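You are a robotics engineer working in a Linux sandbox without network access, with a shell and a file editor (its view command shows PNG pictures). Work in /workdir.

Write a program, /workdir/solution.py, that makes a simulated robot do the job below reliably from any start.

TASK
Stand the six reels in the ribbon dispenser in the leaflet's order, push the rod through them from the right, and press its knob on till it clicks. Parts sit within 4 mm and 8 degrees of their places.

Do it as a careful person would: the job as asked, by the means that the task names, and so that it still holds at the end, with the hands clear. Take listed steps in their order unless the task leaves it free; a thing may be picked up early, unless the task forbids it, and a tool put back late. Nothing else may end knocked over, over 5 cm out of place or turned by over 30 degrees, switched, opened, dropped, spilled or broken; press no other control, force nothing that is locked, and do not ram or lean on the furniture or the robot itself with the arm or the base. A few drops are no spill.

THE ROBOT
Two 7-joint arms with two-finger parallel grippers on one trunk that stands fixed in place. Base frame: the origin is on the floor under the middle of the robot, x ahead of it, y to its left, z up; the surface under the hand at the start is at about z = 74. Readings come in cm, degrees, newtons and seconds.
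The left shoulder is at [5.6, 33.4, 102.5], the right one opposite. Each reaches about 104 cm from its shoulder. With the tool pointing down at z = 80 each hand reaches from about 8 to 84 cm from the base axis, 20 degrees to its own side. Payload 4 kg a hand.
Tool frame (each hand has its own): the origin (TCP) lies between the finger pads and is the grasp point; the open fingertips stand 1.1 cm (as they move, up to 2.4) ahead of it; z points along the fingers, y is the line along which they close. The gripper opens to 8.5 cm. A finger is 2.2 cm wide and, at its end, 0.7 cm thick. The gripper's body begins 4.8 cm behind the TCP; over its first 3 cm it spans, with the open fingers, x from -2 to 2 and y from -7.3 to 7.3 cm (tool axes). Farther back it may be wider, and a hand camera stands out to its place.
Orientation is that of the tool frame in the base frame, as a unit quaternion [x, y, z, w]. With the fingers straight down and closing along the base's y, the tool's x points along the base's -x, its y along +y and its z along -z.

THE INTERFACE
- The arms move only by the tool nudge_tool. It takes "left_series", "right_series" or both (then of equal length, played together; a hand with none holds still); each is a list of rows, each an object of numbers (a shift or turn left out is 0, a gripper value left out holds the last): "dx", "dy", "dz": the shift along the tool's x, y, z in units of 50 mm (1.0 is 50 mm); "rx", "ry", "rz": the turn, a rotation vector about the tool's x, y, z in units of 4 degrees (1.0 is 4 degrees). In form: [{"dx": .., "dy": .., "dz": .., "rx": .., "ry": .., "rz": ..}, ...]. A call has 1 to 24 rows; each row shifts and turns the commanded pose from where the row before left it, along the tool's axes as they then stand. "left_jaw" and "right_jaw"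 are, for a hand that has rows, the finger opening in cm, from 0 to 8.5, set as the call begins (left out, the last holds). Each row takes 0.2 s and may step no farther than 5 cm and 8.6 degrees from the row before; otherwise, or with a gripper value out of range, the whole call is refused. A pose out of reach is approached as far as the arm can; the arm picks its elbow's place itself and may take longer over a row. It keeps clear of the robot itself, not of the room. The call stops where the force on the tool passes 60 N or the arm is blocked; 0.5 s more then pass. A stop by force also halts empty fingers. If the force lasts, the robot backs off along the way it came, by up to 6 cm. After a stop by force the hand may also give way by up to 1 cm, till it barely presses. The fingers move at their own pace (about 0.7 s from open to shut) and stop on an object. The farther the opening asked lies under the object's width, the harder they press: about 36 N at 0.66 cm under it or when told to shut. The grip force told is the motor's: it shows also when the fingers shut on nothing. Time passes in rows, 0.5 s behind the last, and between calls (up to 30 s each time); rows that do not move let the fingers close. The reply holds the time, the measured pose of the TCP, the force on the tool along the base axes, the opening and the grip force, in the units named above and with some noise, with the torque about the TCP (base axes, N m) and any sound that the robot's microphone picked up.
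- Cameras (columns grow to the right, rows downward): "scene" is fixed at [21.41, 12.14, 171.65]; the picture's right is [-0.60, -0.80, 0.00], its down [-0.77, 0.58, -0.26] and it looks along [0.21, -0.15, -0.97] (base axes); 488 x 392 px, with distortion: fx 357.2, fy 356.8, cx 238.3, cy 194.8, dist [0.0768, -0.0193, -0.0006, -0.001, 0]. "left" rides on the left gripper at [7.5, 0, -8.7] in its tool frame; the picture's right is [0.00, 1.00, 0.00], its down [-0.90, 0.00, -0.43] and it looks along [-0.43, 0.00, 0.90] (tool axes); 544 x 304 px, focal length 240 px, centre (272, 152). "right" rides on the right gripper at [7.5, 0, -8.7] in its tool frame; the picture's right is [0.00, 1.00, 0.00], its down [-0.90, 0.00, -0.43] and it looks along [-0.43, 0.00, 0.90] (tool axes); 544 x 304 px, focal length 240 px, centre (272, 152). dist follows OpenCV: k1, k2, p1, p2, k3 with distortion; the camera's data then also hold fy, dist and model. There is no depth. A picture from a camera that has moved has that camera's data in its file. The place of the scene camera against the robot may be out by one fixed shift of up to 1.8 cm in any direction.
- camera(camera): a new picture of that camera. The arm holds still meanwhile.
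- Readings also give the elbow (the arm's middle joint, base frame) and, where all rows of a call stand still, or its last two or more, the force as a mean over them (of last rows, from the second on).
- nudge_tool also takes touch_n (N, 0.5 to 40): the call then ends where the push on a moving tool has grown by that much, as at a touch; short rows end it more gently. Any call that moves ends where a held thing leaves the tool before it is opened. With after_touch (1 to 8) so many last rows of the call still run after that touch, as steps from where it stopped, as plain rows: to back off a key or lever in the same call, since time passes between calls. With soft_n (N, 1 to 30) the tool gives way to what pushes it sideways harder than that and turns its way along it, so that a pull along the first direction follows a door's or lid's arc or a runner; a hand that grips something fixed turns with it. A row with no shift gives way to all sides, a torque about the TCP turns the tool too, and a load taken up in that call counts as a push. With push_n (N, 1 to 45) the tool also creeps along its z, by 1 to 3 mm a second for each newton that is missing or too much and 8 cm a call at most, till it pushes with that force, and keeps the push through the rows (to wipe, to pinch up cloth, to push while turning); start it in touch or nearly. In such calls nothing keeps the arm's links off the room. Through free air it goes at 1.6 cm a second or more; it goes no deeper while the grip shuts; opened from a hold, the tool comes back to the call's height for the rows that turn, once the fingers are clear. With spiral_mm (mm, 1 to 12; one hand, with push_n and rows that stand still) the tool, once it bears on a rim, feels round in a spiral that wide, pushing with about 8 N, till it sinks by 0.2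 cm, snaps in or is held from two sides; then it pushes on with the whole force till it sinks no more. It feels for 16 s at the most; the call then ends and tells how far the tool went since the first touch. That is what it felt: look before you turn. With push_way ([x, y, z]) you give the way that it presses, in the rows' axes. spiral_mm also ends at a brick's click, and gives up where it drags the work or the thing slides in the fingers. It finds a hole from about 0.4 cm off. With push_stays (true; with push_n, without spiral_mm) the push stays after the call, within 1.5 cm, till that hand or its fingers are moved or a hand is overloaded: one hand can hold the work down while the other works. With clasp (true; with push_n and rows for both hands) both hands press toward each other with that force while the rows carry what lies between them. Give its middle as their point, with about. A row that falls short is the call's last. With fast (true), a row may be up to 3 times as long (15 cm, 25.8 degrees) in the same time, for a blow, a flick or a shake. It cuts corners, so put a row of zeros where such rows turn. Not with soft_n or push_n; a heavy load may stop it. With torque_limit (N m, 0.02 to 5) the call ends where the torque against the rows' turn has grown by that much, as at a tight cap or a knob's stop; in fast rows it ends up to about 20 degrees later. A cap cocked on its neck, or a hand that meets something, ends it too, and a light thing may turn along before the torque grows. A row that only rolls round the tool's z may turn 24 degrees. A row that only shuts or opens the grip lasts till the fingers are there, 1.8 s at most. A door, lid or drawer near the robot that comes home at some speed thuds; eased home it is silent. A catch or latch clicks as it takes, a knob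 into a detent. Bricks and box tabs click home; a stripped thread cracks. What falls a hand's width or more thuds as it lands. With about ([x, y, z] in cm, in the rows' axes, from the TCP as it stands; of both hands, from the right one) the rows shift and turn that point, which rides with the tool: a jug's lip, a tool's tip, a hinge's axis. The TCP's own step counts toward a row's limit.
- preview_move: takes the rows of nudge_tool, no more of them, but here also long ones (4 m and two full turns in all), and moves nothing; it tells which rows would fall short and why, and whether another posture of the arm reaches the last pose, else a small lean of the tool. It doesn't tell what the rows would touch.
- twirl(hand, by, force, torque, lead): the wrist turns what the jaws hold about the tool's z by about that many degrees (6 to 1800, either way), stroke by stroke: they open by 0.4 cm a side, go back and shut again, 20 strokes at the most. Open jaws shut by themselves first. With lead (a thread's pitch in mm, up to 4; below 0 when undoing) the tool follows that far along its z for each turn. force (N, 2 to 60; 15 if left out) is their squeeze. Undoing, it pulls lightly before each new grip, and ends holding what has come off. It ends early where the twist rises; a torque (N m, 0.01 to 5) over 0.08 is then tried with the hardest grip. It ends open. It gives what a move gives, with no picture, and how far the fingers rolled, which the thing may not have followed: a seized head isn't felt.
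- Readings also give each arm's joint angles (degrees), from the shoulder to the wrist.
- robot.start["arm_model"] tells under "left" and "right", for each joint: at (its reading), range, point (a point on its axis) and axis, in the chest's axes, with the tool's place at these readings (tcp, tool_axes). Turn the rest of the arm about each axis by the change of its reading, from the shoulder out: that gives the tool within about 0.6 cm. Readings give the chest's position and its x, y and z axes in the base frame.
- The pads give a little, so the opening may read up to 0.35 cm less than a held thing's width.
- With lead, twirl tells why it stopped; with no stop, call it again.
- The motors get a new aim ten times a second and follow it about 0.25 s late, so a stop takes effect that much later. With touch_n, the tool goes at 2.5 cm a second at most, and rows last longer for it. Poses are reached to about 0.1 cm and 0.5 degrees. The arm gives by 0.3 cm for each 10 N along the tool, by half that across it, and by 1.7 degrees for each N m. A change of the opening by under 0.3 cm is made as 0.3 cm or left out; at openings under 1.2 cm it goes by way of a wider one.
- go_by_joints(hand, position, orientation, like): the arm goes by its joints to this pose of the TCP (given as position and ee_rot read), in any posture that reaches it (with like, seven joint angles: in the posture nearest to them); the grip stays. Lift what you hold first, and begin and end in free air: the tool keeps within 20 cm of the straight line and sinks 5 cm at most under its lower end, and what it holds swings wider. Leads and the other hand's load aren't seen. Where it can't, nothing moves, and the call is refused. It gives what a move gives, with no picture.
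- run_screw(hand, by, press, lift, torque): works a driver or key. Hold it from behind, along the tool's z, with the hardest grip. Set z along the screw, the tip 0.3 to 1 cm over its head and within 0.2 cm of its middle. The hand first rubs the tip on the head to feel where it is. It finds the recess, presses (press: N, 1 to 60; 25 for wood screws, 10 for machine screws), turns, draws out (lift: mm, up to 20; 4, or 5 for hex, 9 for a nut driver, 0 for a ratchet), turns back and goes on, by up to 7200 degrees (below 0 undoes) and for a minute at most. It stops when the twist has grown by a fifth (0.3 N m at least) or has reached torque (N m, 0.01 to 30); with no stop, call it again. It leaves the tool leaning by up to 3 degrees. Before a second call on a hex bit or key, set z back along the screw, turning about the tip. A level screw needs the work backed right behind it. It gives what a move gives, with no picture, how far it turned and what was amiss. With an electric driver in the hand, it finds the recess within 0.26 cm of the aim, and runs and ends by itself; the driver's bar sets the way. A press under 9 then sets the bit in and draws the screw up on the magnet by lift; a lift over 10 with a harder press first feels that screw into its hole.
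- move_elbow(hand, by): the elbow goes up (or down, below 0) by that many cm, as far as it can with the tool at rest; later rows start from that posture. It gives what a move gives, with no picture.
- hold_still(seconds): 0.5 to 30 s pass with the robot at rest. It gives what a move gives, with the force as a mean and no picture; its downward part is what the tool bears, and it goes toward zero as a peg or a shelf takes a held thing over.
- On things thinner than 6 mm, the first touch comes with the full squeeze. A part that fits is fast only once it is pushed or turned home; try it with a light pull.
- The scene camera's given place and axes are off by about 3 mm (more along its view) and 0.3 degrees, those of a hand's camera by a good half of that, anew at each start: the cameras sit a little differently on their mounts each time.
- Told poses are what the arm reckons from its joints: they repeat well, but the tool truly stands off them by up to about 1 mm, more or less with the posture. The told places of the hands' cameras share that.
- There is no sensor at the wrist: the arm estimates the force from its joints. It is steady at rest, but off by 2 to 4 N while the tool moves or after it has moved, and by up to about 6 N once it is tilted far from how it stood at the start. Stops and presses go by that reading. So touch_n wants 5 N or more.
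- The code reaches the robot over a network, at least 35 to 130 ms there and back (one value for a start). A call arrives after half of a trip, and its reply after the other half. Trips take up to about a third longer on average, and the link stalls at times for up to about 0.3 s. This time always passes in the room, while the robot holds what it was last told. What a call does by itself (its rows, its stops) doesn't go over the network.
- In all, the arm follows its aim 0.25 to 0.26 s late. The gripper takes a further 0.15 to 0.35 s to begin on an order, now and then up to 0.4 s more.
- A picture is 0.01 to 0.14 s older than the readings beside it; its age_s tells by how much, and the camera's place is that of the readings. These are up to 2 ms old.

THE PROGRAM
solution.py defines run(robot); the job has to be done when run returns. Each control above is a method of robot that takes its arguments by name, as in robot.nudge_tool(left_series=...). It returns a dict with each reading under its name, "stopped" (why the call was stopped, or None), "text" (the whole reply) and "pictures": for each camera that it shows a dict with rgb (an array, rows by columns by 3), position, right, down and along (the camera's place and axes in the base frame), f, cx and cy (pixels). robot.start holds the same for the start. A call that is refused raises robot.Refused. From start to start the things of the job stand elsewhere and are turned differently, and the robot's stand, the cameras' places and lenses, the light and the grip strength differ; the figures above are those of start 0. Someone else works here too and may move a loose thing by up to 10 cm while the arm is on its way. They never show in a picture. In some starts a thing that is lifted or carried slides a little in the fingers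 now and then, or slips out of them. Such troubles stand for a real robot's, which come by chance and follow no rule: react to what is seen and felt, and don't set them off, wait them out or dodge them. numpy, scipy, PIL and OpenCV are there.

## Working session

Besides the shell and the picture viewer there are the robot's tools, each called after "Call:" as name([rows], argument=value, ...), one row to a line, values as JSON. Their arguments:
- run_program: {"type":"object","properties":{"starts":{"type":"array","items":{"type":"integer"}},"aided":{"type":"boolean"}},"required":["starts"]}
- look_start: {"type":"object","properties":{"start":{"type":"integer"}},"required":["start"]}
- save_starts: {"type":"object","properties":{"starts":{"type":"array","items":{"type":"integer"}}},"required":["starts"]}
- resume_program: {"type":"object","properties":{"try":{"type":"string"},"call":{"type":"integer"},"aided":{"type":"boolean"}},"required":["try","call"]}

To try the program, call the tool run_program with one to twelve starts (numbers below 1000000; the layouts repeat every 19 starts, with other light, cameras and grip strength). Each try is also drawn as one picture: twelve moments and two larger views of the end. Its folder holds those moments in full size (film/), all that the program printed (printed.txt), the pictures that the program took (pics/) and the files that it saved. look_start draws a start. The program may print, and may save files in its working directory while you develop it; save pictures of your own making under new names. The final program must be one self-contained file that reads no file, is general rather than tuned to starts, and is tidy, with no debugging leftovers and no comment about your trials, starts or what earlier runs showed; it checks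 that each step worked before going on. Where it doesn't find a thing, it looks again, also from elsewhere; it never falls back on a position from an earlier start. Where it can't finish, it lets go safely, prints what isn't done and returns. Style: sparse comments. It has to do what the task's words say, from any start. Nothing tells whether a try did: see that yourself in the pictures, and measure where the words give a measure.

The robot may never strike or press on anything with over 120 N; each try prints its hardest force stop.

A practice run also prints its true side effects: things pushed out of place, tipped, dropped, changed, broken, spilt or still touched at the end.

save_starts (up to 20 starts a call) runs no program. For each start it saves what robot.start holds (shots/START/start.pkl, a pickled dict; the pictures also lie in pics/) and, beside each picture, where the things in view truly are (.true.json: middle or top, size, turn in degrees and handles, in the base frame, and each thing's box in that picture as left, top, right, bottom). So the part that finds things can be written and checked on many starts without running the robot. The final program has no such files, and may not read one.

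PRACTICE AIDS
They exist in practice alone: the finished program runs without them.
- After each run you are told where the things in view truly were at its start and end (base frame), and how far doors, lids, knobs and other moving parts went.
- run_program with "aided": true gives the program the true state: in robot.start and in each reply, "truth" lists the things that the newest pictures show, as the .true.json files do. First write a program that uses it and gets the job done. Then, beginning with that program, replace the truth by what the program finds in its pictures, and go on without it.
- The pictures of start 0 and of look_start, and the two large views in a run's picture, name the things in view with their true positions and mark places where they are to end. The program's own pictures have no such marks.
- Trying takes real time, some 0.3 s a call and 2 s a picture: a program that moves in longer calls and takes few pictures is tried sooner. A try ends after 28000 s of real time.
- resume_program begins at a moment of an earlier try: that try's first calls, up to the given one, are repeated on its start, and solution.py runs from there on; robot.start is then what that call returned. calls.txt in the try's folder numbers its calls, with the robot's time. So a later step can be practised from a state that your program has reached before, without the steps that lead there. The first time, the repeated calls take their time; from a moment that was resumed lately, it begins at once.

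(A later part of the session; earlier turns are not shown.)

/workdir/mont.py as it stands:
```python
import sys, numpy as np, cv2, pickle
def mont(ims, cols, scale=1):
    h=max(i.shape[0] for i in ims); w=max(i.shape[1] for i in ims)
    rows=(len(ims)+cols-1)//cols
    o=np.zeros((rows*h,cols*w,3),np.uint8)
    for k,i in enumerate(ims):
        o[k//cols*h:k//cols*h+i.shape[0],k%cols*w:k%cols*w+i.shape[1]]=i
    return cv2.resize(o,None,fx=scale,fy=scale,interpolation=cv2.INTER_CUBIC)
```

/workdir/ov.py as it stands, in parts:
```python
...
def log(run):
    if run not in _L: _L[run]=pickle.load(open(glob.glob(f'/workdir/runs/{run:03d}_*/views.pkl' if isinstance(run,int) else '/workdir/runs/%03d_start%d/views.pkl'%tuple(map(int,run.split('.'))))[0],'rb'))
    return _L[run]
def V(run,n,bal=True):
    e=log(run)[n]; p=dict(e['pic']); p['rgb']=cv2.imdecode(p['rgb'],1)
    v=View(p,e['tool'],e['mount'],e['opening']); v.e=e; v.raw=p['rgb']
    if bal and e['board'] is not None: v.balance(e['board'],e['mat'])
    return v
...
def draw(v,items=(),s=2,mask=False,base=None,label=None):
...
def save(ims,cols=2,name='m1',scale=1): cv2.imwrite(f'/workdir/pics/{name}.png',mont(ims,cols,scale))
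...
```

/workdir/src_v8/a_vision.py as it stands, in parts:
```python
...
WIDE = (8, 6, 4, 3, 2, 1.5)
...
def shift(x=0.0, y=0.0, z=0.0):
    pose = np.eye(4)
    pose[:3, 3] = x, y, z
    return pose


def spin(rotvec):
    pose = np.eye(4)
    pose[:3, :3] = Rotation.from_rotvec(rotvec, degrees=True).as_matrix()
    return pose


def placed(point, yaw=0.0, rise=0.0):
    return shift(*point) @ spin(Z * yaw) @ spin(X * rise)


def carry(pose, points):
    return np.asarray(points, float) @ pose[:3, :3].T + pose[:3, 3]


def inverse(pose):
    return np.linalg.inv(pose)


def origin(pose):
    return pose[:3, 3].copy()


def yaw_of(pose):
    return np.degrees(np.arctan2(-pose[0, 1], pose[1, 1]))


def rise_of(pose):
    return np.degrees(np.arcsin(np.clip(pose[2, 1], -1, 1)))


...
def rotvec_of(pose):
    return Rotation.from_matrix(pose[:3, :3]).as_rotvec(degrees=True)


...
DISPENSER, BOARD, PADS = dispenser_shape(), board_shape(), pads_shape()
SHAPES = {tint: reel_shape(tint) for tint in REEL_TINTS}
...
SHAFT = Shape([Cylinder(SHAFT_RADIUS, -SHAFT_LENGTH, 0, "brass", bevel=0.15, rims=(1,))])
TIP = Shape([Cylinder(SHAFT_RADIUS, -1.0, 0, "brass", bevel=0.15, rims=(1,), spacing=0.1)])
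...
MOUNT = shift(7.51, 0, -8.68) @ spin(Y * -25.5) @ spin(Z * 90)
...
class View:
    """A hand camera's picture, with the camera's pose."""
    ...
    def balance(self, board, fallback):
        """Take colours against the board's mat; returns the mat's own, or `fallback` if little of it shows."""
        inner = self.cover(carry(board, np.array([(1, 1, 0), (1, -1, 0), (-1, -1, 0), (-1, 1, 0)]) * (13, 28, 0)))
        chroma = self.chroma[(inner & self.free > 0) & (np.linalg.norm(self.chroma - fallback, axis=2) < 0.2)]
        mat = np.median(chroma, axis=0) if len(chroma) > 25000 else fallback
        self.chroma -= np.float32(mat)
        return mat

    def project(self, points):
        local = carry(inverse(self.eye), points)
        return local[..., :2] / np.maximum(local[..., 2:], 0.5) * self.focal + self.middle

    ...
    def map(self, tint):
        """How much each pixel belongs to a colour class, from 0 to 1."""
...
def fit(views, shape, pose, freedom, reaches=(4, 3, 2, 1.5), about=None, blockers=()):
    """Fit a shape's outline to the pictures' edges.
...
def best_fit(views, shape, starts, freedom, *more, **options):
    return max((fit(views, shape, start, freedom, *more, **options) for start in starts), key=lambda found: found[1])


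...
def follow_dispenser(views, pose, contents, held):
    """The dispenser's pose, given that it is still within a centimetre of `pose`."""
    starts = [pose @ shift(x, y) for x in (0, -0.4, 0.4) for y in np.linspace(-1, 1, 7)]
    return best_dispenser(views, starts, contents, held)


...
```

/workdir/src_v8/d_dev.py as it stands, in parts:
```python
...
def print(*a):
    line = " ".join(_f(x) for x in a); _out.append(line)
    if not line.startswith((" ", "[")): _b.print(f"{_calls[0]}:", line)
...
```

Call:
resume_program(try="042_start1014", call=232, aided=true)

```text
start 1014: the program ran to its end; ended at 395 s after 11 calls; force stops 0; side effects: reel rod is still touched; picture: runs/045_start1014/film.png
truly, at the start (base frame, cm): ribbon dispenser middle [75.5, -11.7, 77.3], turned -99.0 degrees; white tulle reel middle [56.6, -37.2, 77.3], turned 1.0 degrees; teal tulle reel middle [56.2, 7.6, 77.3], turned 1.0 degrees; yellow satin reel middle [56.7, -42.4, 77.3], turned 1.0 degrees; pink lace reel middle [56.3, -2.8, 77.3], turned 1.0 degrees; brown velvet reel middle [56.6, -32.0, 77.3], turned 1.0 degrees; purple satin reel middle [56.3, 2.4, 77.3], turned 1.0 degrees; dispenser rod middle [64.3, -21.7, 76.6], turned -179.0 degrees; rod knob middle [64.0, 2.7, 76.2], turned 160.0 degrees; reel project board middle [65.8, -17.3, 75.3], turned -89.0 degrees
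truly, at the end (base frame, cm): ribbon dispenser middle [72.3, -12.1, 77.3], turned -89.0 degrees; white tulle reel middle [72.3, -3.6, 78.5], turned 1.0 degrees; teal tulle reel middle [72.1, -7.0, 78.5], turned -179.0 degrees; yellow satin reel middle [72.2, -10.5, 78.5], turned -179.0 degrees; pink lace reel middle [72.5, -13.8, 78.5], turned 1.0 degrees; brown velvet reel middle [72.2, -17.2, 78.4], turned 1.0 degrees; purple satin reel middle [72.3, -20.6, 78.5], turned 1.0 degrees; dispenser rod middle [72.3, -15.7, 78.5], turned -178.0 degrees; rod knob middle [64.0, 2.7, 76.2], turned 160.0 degrees; reel project board middle [65.8, -17.3, 75.3], turned -89.0 degrees; dispenser leaflet middle [95.0, -12.0, 87.3], turned -89.0 degrees
ribbon dispenser [72.3, -12.1, 77.3] -89.0 0
white tulle reel [72.3, -3.6, 78.5] 1.0 90
teal tulle reel [72.1, -7.0, 78.5] -179.0 90
yellow satin reel [72.2, -10.5, 78.5] -179.0 90
pink lace reel [72.5, -13.8, 78.5] 1.0 90
brown velvet reel [72.2, -17.2, 78.4] 1.0 90
purple satin reel [72.3, -20.6, 78.5] 1.0 90
dispenser rod [72.3, -15.6, 78.5] -178.0 90
rod knob [64.0, 2.7, 76.2] 160.0 93
reel project board [65.8, -17.3, 75.3] -89.0 0
dispenser leaflet [95.0, -12.0, 87.3] -89.0 0
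[[  0.08  -0.98   0.19  72.24]
 [ -0.94  -0.02   0.33 -28.54]
 [ -0.32  -0.21  -0.93  79.59]
 [  0.     0.     0.     1.  ]] [-0.8, -2.0, -1.2] [0.21, 0.06, -0.08]
```

Call:
resume_program(try="042_start1014", call=269, aided=true)

```text
start 1014: the program ran to its end; ended at 456 s after 11 calls; force stops 0; side effects: reel rod is still touched; picture: runs/046_start1014/film.png
truly, at the start (base frame, cm): ribbon dispenser middle [75.5, -11.7, 77.3], turned -99.0 degrees; white tulle reel middle [56.6, -37.2, 77.3], turned 1.0 degrees; teal tulle reel middle [56.2, 7.6, 77.3], turned 1.0 degrees; yellow satin reel middle [56.7, -42.4, 77.3], turned 1.0 degrees; pink lace reel middle [56.3, -2.8, 77.3], turned 1.0 degrees; brown velvet reel middle [56.6, -32.0, 77.3], turned 1.0 degrees; purple satin reel middle [56.3, 2.4, 77.3], turned 1.0 degrees; dispenser rod middle [64.3, -21.7, 76.6], turned -179.0 degrees; rod knob middle [64.0, 2.7, 76.2], turned 160.0 degrees; reel project board middle [65.8, -17.3, 75.3], turned -89.0 degrees
truly, at the end (base frame, cm): ribbon dispenser middle [72.2, -11.5, 77.6], turned -90.0 degrees; white tulle reel middle [72.2, -2.9, 78.5], turned 18.0 degrees; teal tulle reel middle [72.1, -6.4, 78.6], turned 174.0 degrees; yellow satin reel middle [72.1, -9.7, 78.7], turned 171.0 degrees; pink lace reel middle [72.3, -13.2, 78.7], turned 6.0 degrees; brown velvet reel middle [72.1, -16.6, 78.8], turned 6.0 degrees; purple satin reel middle [72.1, -20.0, 78.9], turned 16.0 degrees; dispenser rod middle [72.2, -14.7, 78.7], turned 175.0 degrees; rod knob middle [63.9, 2.7, 76.2], turned 160.0 degrees; reel project board middle [65.8, -17.3, 75.3], turned -89.0 degrees; dispenser leaflet middle [95.0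, -12.0, 87.3], turned -89.0 degrees
ribbon dispenser [72.2, -11.5, 77.6] -90.0 1
white tulle reel [72.2, -2.9, 78.5] 27.0 91
teal tulle reel [72.0, -6.4, 78.6] 174.0 91
yellow satin reel [72.1, -9.7, 78.7] 170.0 91
pink lace reel [72.3, -13.2, 78.7] 6.0 91
brown velvet reel [72.1, -16.6, 78.8] 6.0 91
purple satin reel [72.1, -20.0, 78.9] 16.0 91
dispenser rod [72.1, -14.7, 78.7] 175.0 92
rod knob [63.9, 2.7, 76.2] 160.0 93
reel project board [65.8, -17.3, 75.3] -89.0 0
dispenser leaflet [95.0, -12.0, 87.3] -89.0 0
[[  0.08  -0.98   0.19  72.03]
 [ -0.95  -0.02   0.3  -27.55]
 [ -0.29  -0.21  -0.93  80.33]
 [  0.     0.     0.     1.  ]] [-0.1, -2.9, -1.6] [0.1, 0.11, -0.26]
```

```bash
cd /workdir && python3 - <<'E'
from ov import *
ims=[]
for r in (44,45,46):
    for n in range(4):
        v=V(r,n); c=v.project(carry(v.e['dispenser'],(0,9,0))).astype(int)
        im=v.raw[:,:,::-1][max(0,c[1]-60):c[1]+60,c[0]-70:c[0]+70]
        ims.append(cv2.resize(im,None,fx=3,fy=3,interpolation=cv2.INTER_CUBIC))
save(ims,4)
E
```

```text
(no output)
```

View /workdir/pics/m1.png

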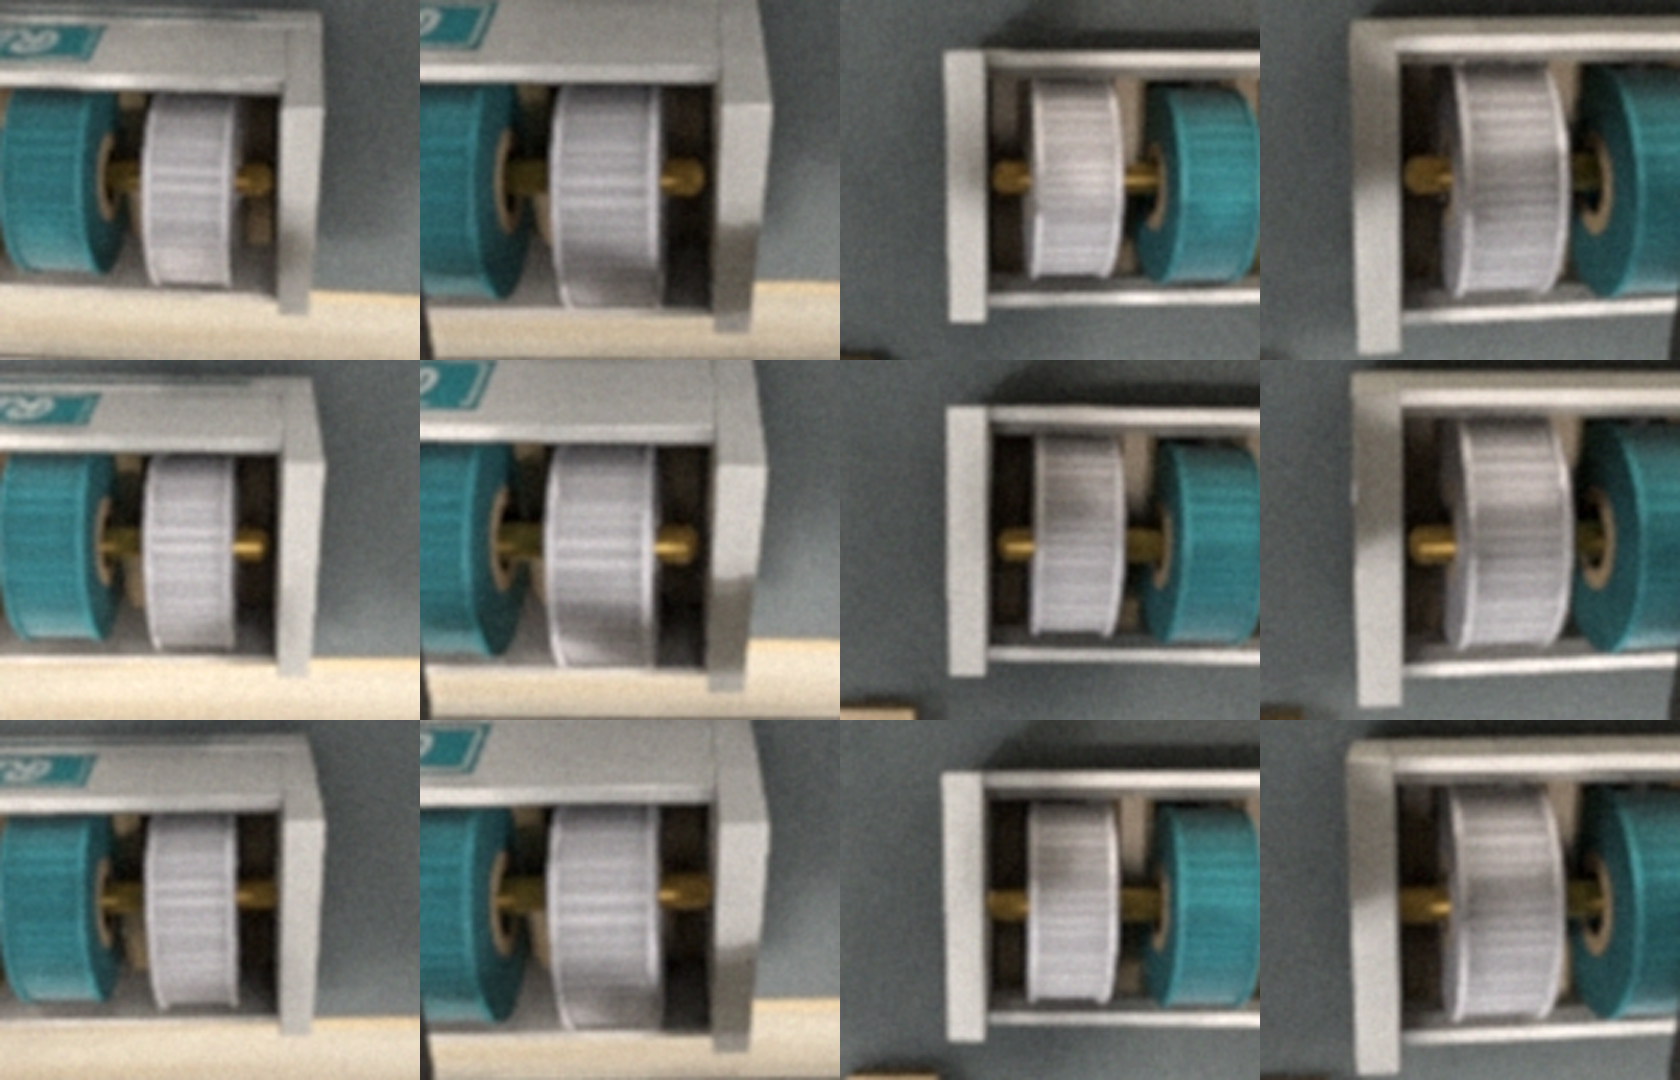

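```bash
cd /workdir && cat > t32.py <<'E'
from ov import *
order=('white','teal','yellow','pink','brown','purple')
cont=[(SHAPES[n],shift(0,(2.5-i)*3.4)) for i,n in enumerate(order)]
ims=[]
for r in (44,45,46):
  for pair in ((0,2),(1,3),(0,3),(1,2)):
    vs=[V(r,n) for n in pair]; D=vs[0].e['dispenser']
    D,s=follow_dispenser(vs,D,cont,[])
    asm=[(sh,D@p) for sh,p in [(DISPENSER,shift()),*cont]]
    ss=[]
    for v in vs:
        p,q=fit([v],DISPENSER,D,[0.1]*6,(2,1.5,1.2),v.eye,asm[1:]); v.eye=D@inverse(p)@v.eye; ss.append(q)
    res=[]
    for nm,sh in (('tip',TIP),):
        st=[D@shift(x,10.2,z) for x,z in ((0,0),(.25,0),(-.25,0),(0,.25),(0,-.25))]
        p,q=best_fit(vs,sh,st,[0.4,0.4,0.4,0,0,0],(5,4,3,2),blockers=asm)
        res.append((origin(inverse(D)@p),round(q,2)))
    print(r,pair,origin(D),round(yaw_of(D),1),round(s,2),np.round(ss,2),res)
    if pair in((0,2),(1,3)):
      for v in vs:
        c=(v.project(carry(D,(0,9,0)))*3).astype(int)
        im=draw(v,[(DISPENSER,D,asm[1:]),(TIP,p,asm)],s=3); ims.append(im[max(0,c[1]-180):c[1]+180,c[0]-210:c[0]+210])
save(ims,4)
E
python3 t32.py
```

```text
44 (0, 2) [ 72.45 -13.25  78.5 ] 1.0 0.75 [0.65 0.71] [(array([ 0.22, 10.5 , -0.36]), np.float64(0.78))]
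44 (1, 3) [ 72.43 -13.25  78.5 ] 0.9 0.82 [0.64 0.86] [(array([ 0.03, 10.51, -0.23]), np.float64(0.67))]
44 (0, 3) [ 72.43 -13.25  78.5 ] 1.0 0.8 [0.66 0.87] [(array([-0.01, 10.47, -0.43]), np.float64(0.89))]
44 (1, 2) [ 72.44 -13.25  78.5 ] 0.9 0.81 [0.64 0.69] [(array([ 0.27, 10.58, -0.42]), np.float64(0.65))]
45 (0, 2) [ 72.37 -12.09  78.5 ] 0.4 0.76 [0.66 0.74] [(array([ 0.12, 10.48, -0.29]), np.float64(0.68))]
45 (1, 3) [ 72.39 -12.09  78.5 ] 0.6 0.75 [0.65 0.8 ] [(array([-0.03, 10.42, -0.02]), np.float64(0.62))]
45 (0, 3) [ 72.39 -12.08  78.5 ] 0.6 0.79 [0.67 0.79] [(array([-0.06, 10.4 ,  0.  ]), np.float64(0.56))]
45 (1, 2) [ 72.36 -12.13  78.5 ] 0.4 0.77 [0.64 0.75] [(array([ 0.18, 10.49, -0.34]), np.float64(0.62))]
46 (0, 2) [ 72.25 -11.48  78.5 ] -0.2 0.69 [0.42 0.73] [(array([-0.06, 10.53, -0.53]), np.float64(0.58))]
46 (1, 3) [ 72.23 -11.45  78.5 ] -0.3 0.58 [0.55 0.57] [(array([-0.16, 10.47, -0.48]), np.float64(0.55))]
46 (0, 3) [ 72.55 -11.43  78.5 ] -0.4 0.52 [0.38 0.57] [(array([-0.48, 10.45, -0.4 ]), np.float64(0.65))]
46 (1, 2) [ 72.24 -11.47  78.5 ] -0.2 0.75 [0.55 0.74] [(array([-0.08, 10.62, -0.64]), np.float64(0.51))]
```

View /workdir/pics/m1.png

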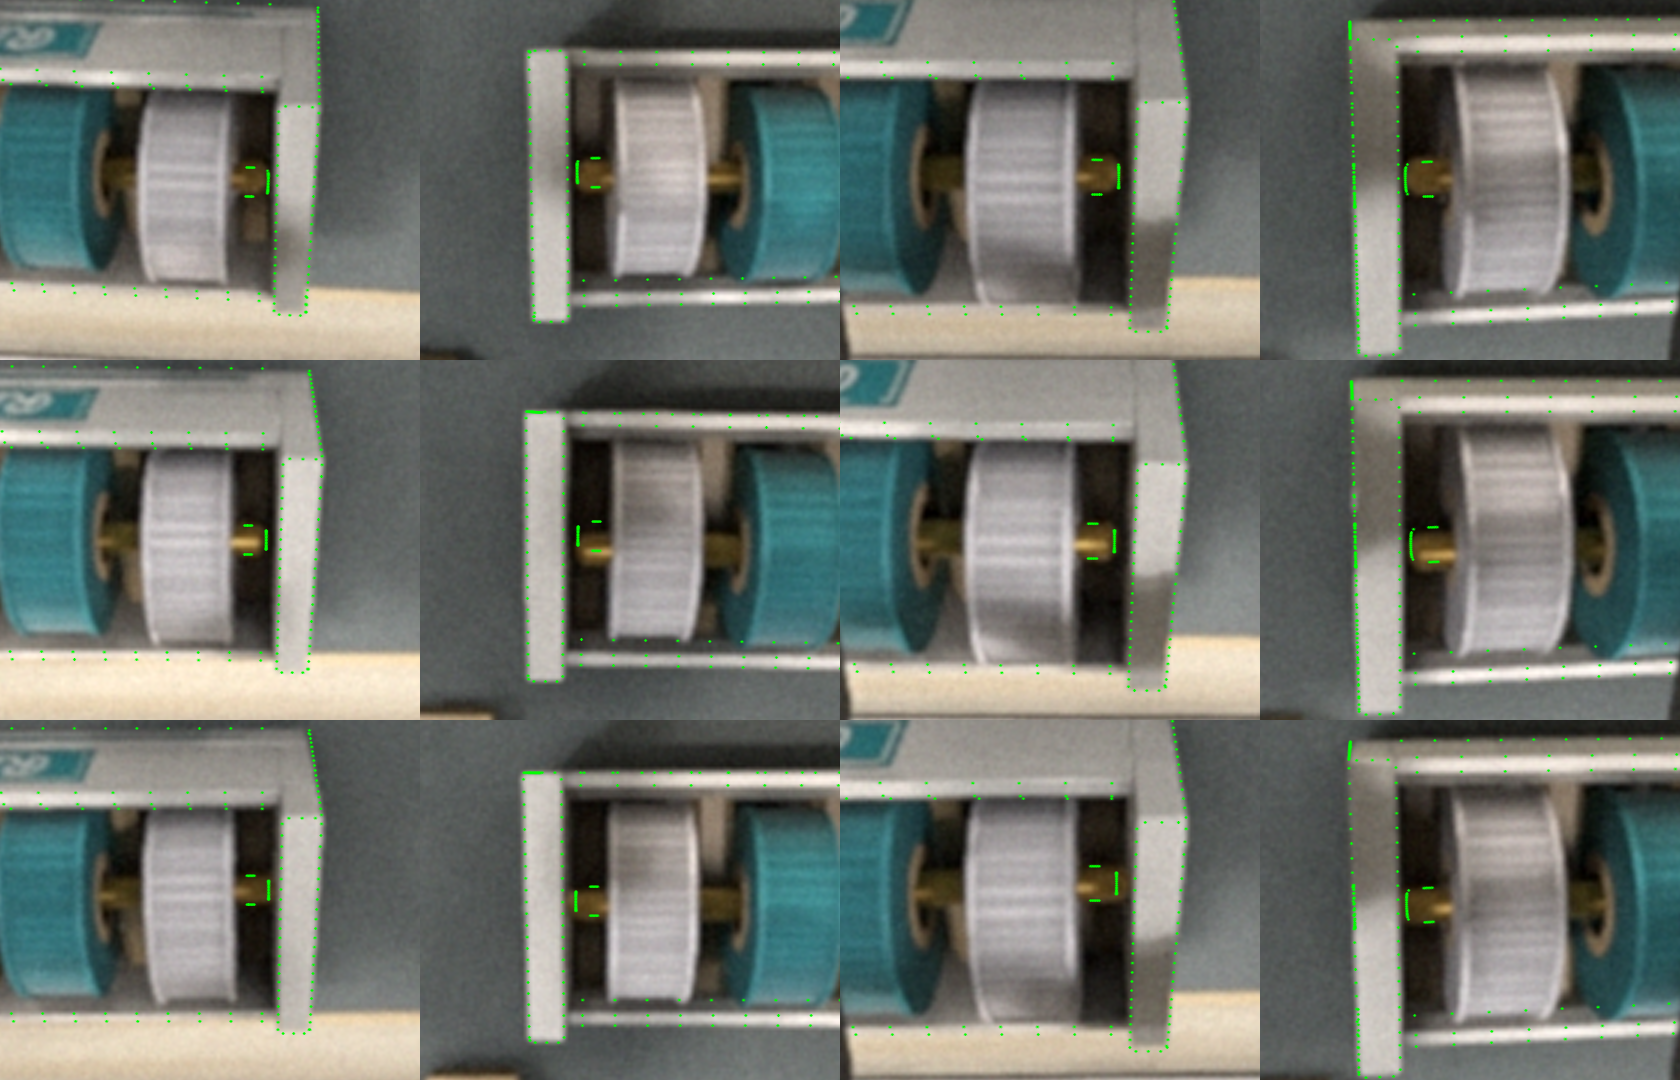

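```bash
cd /workdir && cat > t33.py <<'E'
from ov import *
d='runs/042_start1014'
def load(n):
    j=json.load(open(f'{d}/pics/{n:03d}_left.json')); j['rgb']=cv2.imread(f'{d}/pics/{n:03d}_left.png')[:,:,::-1].copy(); return j
mount=log(44)[0]['mount']; print(origin(inverse(MOUNT)@mount), rotvec_of(inverse(MOUNT)@mount))
def eye(j):
    e=np.eye(4); e[:3,:3]=np.array([j['right'],j['down'],j['along']]).T; e[:3,3]=j['position']
    u,_,vt=np.linalg.svd(e[:3,:3]); e[:3,:3]=u@vt; return e
# told mount from the first picture
j0=load(0); print({k:v for k,v in j0.items() if k!='rgb'})
def P(n):
    j=load(n); v=View(j,eye(j)@inverse(MOUNT),mount,8.53); v.raw=j['rgb']; v.balance(log(44)[0]['board'],np.array([0,-0.06])); return v
order=('white','teal','yellow','pink','brown','purple')
cont=[(SHAPES[n],shift(0,(2.5-i)*3.4)) for i,n in enumerate(order)]
if __name__=='__main__':
  ims=[]
  for pair,y in (((143,146),-14.3),((152,155),-14.3),((166,170),-14.3),((187,191),-13.3),((194,197),-13.3),((230,233),-12.1),((246,249),-12.1),((276,280),-11.2),((294,298),-11.2)):
    vs=[P(n) for n in pair]
    D,s=follow_dispenser(vs,placed((72.45,y,78.52),0.8),cont,[])
    asm=[(sh,D@p) for sh,p in [(DISPENSER,shift()),*cont]]
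    st=[D@shift(0,-12.6-1.7*(pair[0]==143))@spin(X*a) for a in (0,1,-1)]
    p0,q0=best_fit(vs,SHAFT,st,[0.5,0.3,0.5,2,0,2],WIDE,blockers=asm)
    ss=[]
    for v in vs:
        p,q=fit([v],DISPENSER,D,[0.1]*6,(2,1.5,1.2),v.eye,asm[1:]); e=v.eye; v.eye=D@inverse(p)@v.eye; ss.append((round(q,2),origin(inverse(e)@v.eye),rotvec_of(inverse(e)@v.eye)))
    p,q=best_fit(vs,SHAFT,st,[0.5,0.3,0.5,2,0,2],WIDE,blockers=asm)
    r=inverse(D)@p; r0=inverse(D)@p0
    print(pair,origin(D),round(yaw_of(D),1),round(s,2),'raw',origin(r0),round(yaw_of(r0),2),round(rise_of(r0),2),'corr',origin(r),round(yaw_of(r),2),round(rise_of(r),2),round(q,2)); print('     ',ss)
    if pair[0]==194: ims=[draw(v,[(DISPENSER,D,asm[1:]),(SHAFT,p,asm)],s=3)[:650] for v in vs]
  save(ims,1)
E
python3 t33.py
```

```text
[0.14 0.09 0.09] [-0.    0.02 -0.03]
{'position': [43.18, 19.69, 108.6], 'right': [-0.0031, 1.0, -0.001], 'down': [0.9024, 0.0032, 0.4309], 'along': [0.4309, 0.0004, -0.9024], 'f': 239.6, 'cx': 272.0, 'cy': 152.0, 'age_s': 0.043}
(143, 146) [ 72.41 -14.23  78.52] 1.0 0.8 raw [  0.41 -14.22   0.17] -0.35 0.22 corr [  0.41 -14.18   0.1 ] -0.35 0.2 0.81
      [(np.float64(0.67), array([ 0.03, -0.04,  0.04]), array([ 0.01,  0.01, -0.02])), (np.float64(0.85), array([-0.05,  0.  ,  0.04]), array([-0.  , -0.02, -0.  ]))]
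(152, 155) [ 72.41 -14.24  78.52] 1.0 0.84 raw [ -0.07 -12.74  -0.02] 0.25 0.03 corr [ -0.07 -12.72  -0.08] 0.24 -0.0 0.75
      [(np.float64(0.86), array([-0.04,  0.  ,  0.05]), array([-0.01, -0.01,  0.01])), (np.float64(0.66), array([ 0.03, -0.04,  0.03]), array([ 0.01,  0.01, -0.02]))]
(166, 170) [ 72.45 -14.24  78.52] 1.0 0.82 raw [  0.1  -12.61   0.1 ] -0.32 -0.03 corr [  0.1  -12.59   0.05] -0.32 -0.04 0.77
      [(np.float64(0.65), array([ 0.03, -0.02,  0.01]), array([ 0.01,  0.01, -0.  ])), (np.float64(0.83), array([-0.03,  0.  ,  0.04]), array([-0.  , -0.01, -0.  ]))]
(187, 191) [ 72.45 -13.24  78.52] 1.3 0.77 raw [  0.13 -12.82  -0.81] -0.6 -2.23 corr [  0.13 -12.81  -0.94] -0.6 -2.22 0.82
      [(np.float64(0.83), array([-0.05, -0.01,  0.06]), array([-0.  , -0.02,  0.  ])), (np.float64(0.68), array([ 0.03, -0.08,  0.  ]), array([0.02, 0.01, 0.01]))]
(194, 197) [ 72.44 -13.25  78.52] 1.4 0.82 raw [  0.06 -12.55   0.  ] -0.28 -0.23 corr [  0.06 -12.56  -0.13] -0.28 -0.23 0.79
      [(np.float64(0.7), array([ 0.04, -0.08,  0.01]), array([0.02, 0.01, 0.01])), (np.float64(0.82), array([-0.03, -0.  ,  0.05]), array([-0.  , -0.01,  0.  ]))]
(230, 233) [ 72.39 -12.08  78.52] 0.9 0.82 raw [  0.14 -12.59  -0.11] 0.01 -0.93 corr [  0.15 -12.59  -0.23] -0.01 -0.94 0.79
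      [(np.float64(0.83), array([-0.04, -0.01,  0.05]), array([-0.  , -0.01,  0.  ])), (np.float64(0.67), array([ 0.03, -0.07,  0.  ]), array([ 0.02,  0.01, -0.  ]))]
(246, 249) [ 72.41 -12.09  78.52] 0.8 0.82 raw [ -0.02 -12.44   0.14] 0.13 0.48 corr [ -0.02 -12.47   0.02] 0.14 0.49 0.83
      [(np.float64(0.73), array([ 0.04, -0.07, -0.02]), array([0.01, 0.02, 0.01])), (np.float64(0.82), array([-0.01, -0.01,  0.05]), array([ 0., -0., -0.]))]
(276, 280) [ 72.3  -11.13  78.52] 0.9 0.82 raw [ -0.02 -12.51   0.06] 0.02 0.69 corr [ -0.03 -12.5   -0.05] 0.04 0.72 0.83
      [(np.float64(0.82), array([-0.04, -0.01,  0.06]), array([ 0.  , -0.01, -0.  ])), (np.float64(0.71), array([ 0.03, -0.07, -0.02]), array([ 0.01,  0.02, -0.  ]))]
(294, 298) [ 72.3  -11.14  78.52] 0.8 0.81 raw [ -0.01 -12.51   0.11] 0.09 -0.67 corr [ -0.01 -12.49   0.01] 0.09 -0.66 0.79
      [(np.float64(0.65), array([ 0.04, -0.06,  0.04]), array([ 0.03,  0.01, -0.01])), (np.float64(0.82), array([-0.04, -0.01,  0.05]), array([-0.  , -0.02,  0.01]))]
```

View /workdir/pics/m1.png

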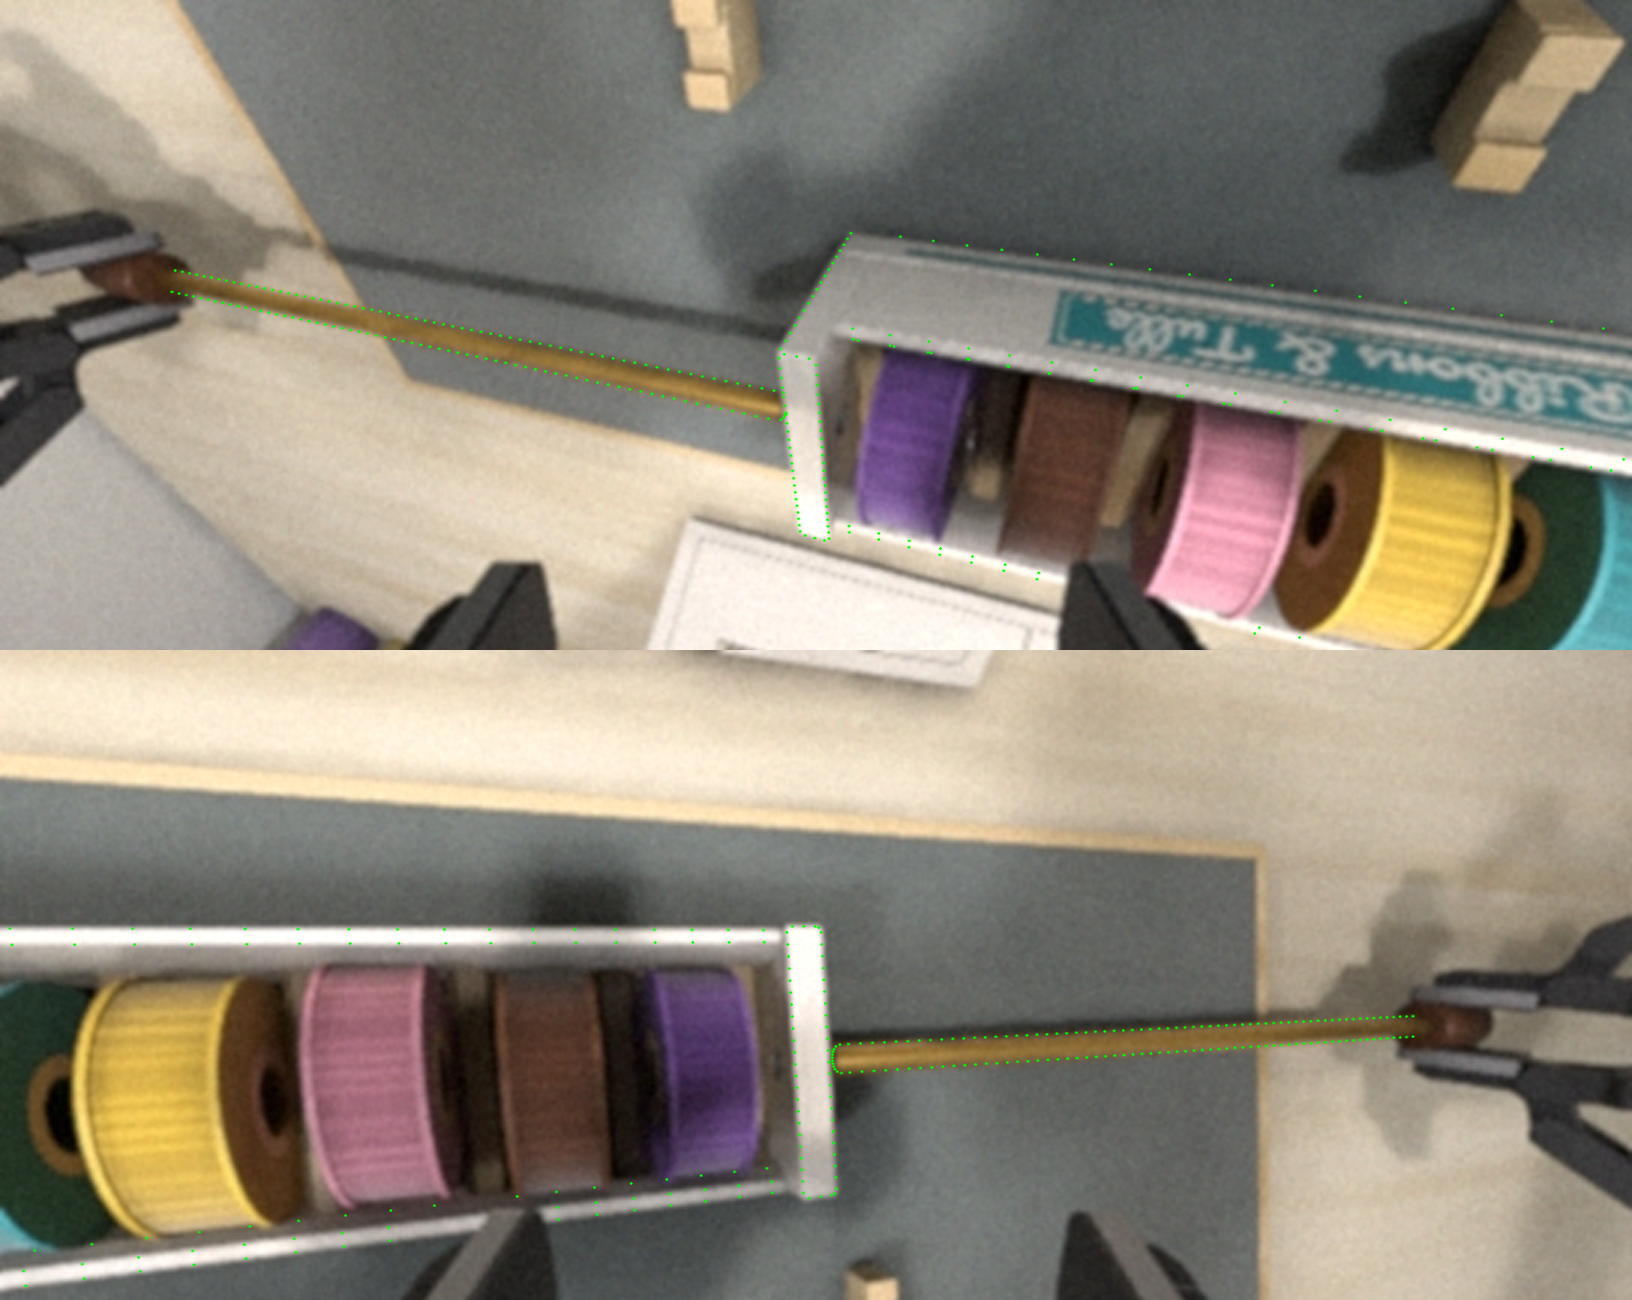

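```bash
cd /workdir && cat > t34.py <<'E'
from ov import *
ims=[]
def gold(v):
    r,g,b=cv2.split(cv2.GaussianBlur(v.rgb,(0,0),0.5))
    return ((r+g)/2-b*np.exp(0.0))
for r,n in ((44,0),(44,2),(45,0),(45,2),('40.62',40),('40.65',36),('40.68',35),('40.70',38),('40.73',41)):
    v=V(r,n); c=v.project(carry(v.e['dispenser'],(0,7,0))).astype(int)
    sl=np.s_[max(0,c[1]-35):c[1]+35,c[0]-80:c[0]+80]
    g=gold(v)
    for im in (v.raw[:,:,::-1],np.dstack([np.uint8(v.map('brass')*255)]*3),np.dstack([np.uint8((g*3).clip(0,255))]*3)):
        ims.append(cv2.resize(im[sl],None,fx=3,fy=3,interpolation=cv2.INTER_CUBIC))
save(ims,3)
E
python3 t34.py
```

```text
(no output)
```

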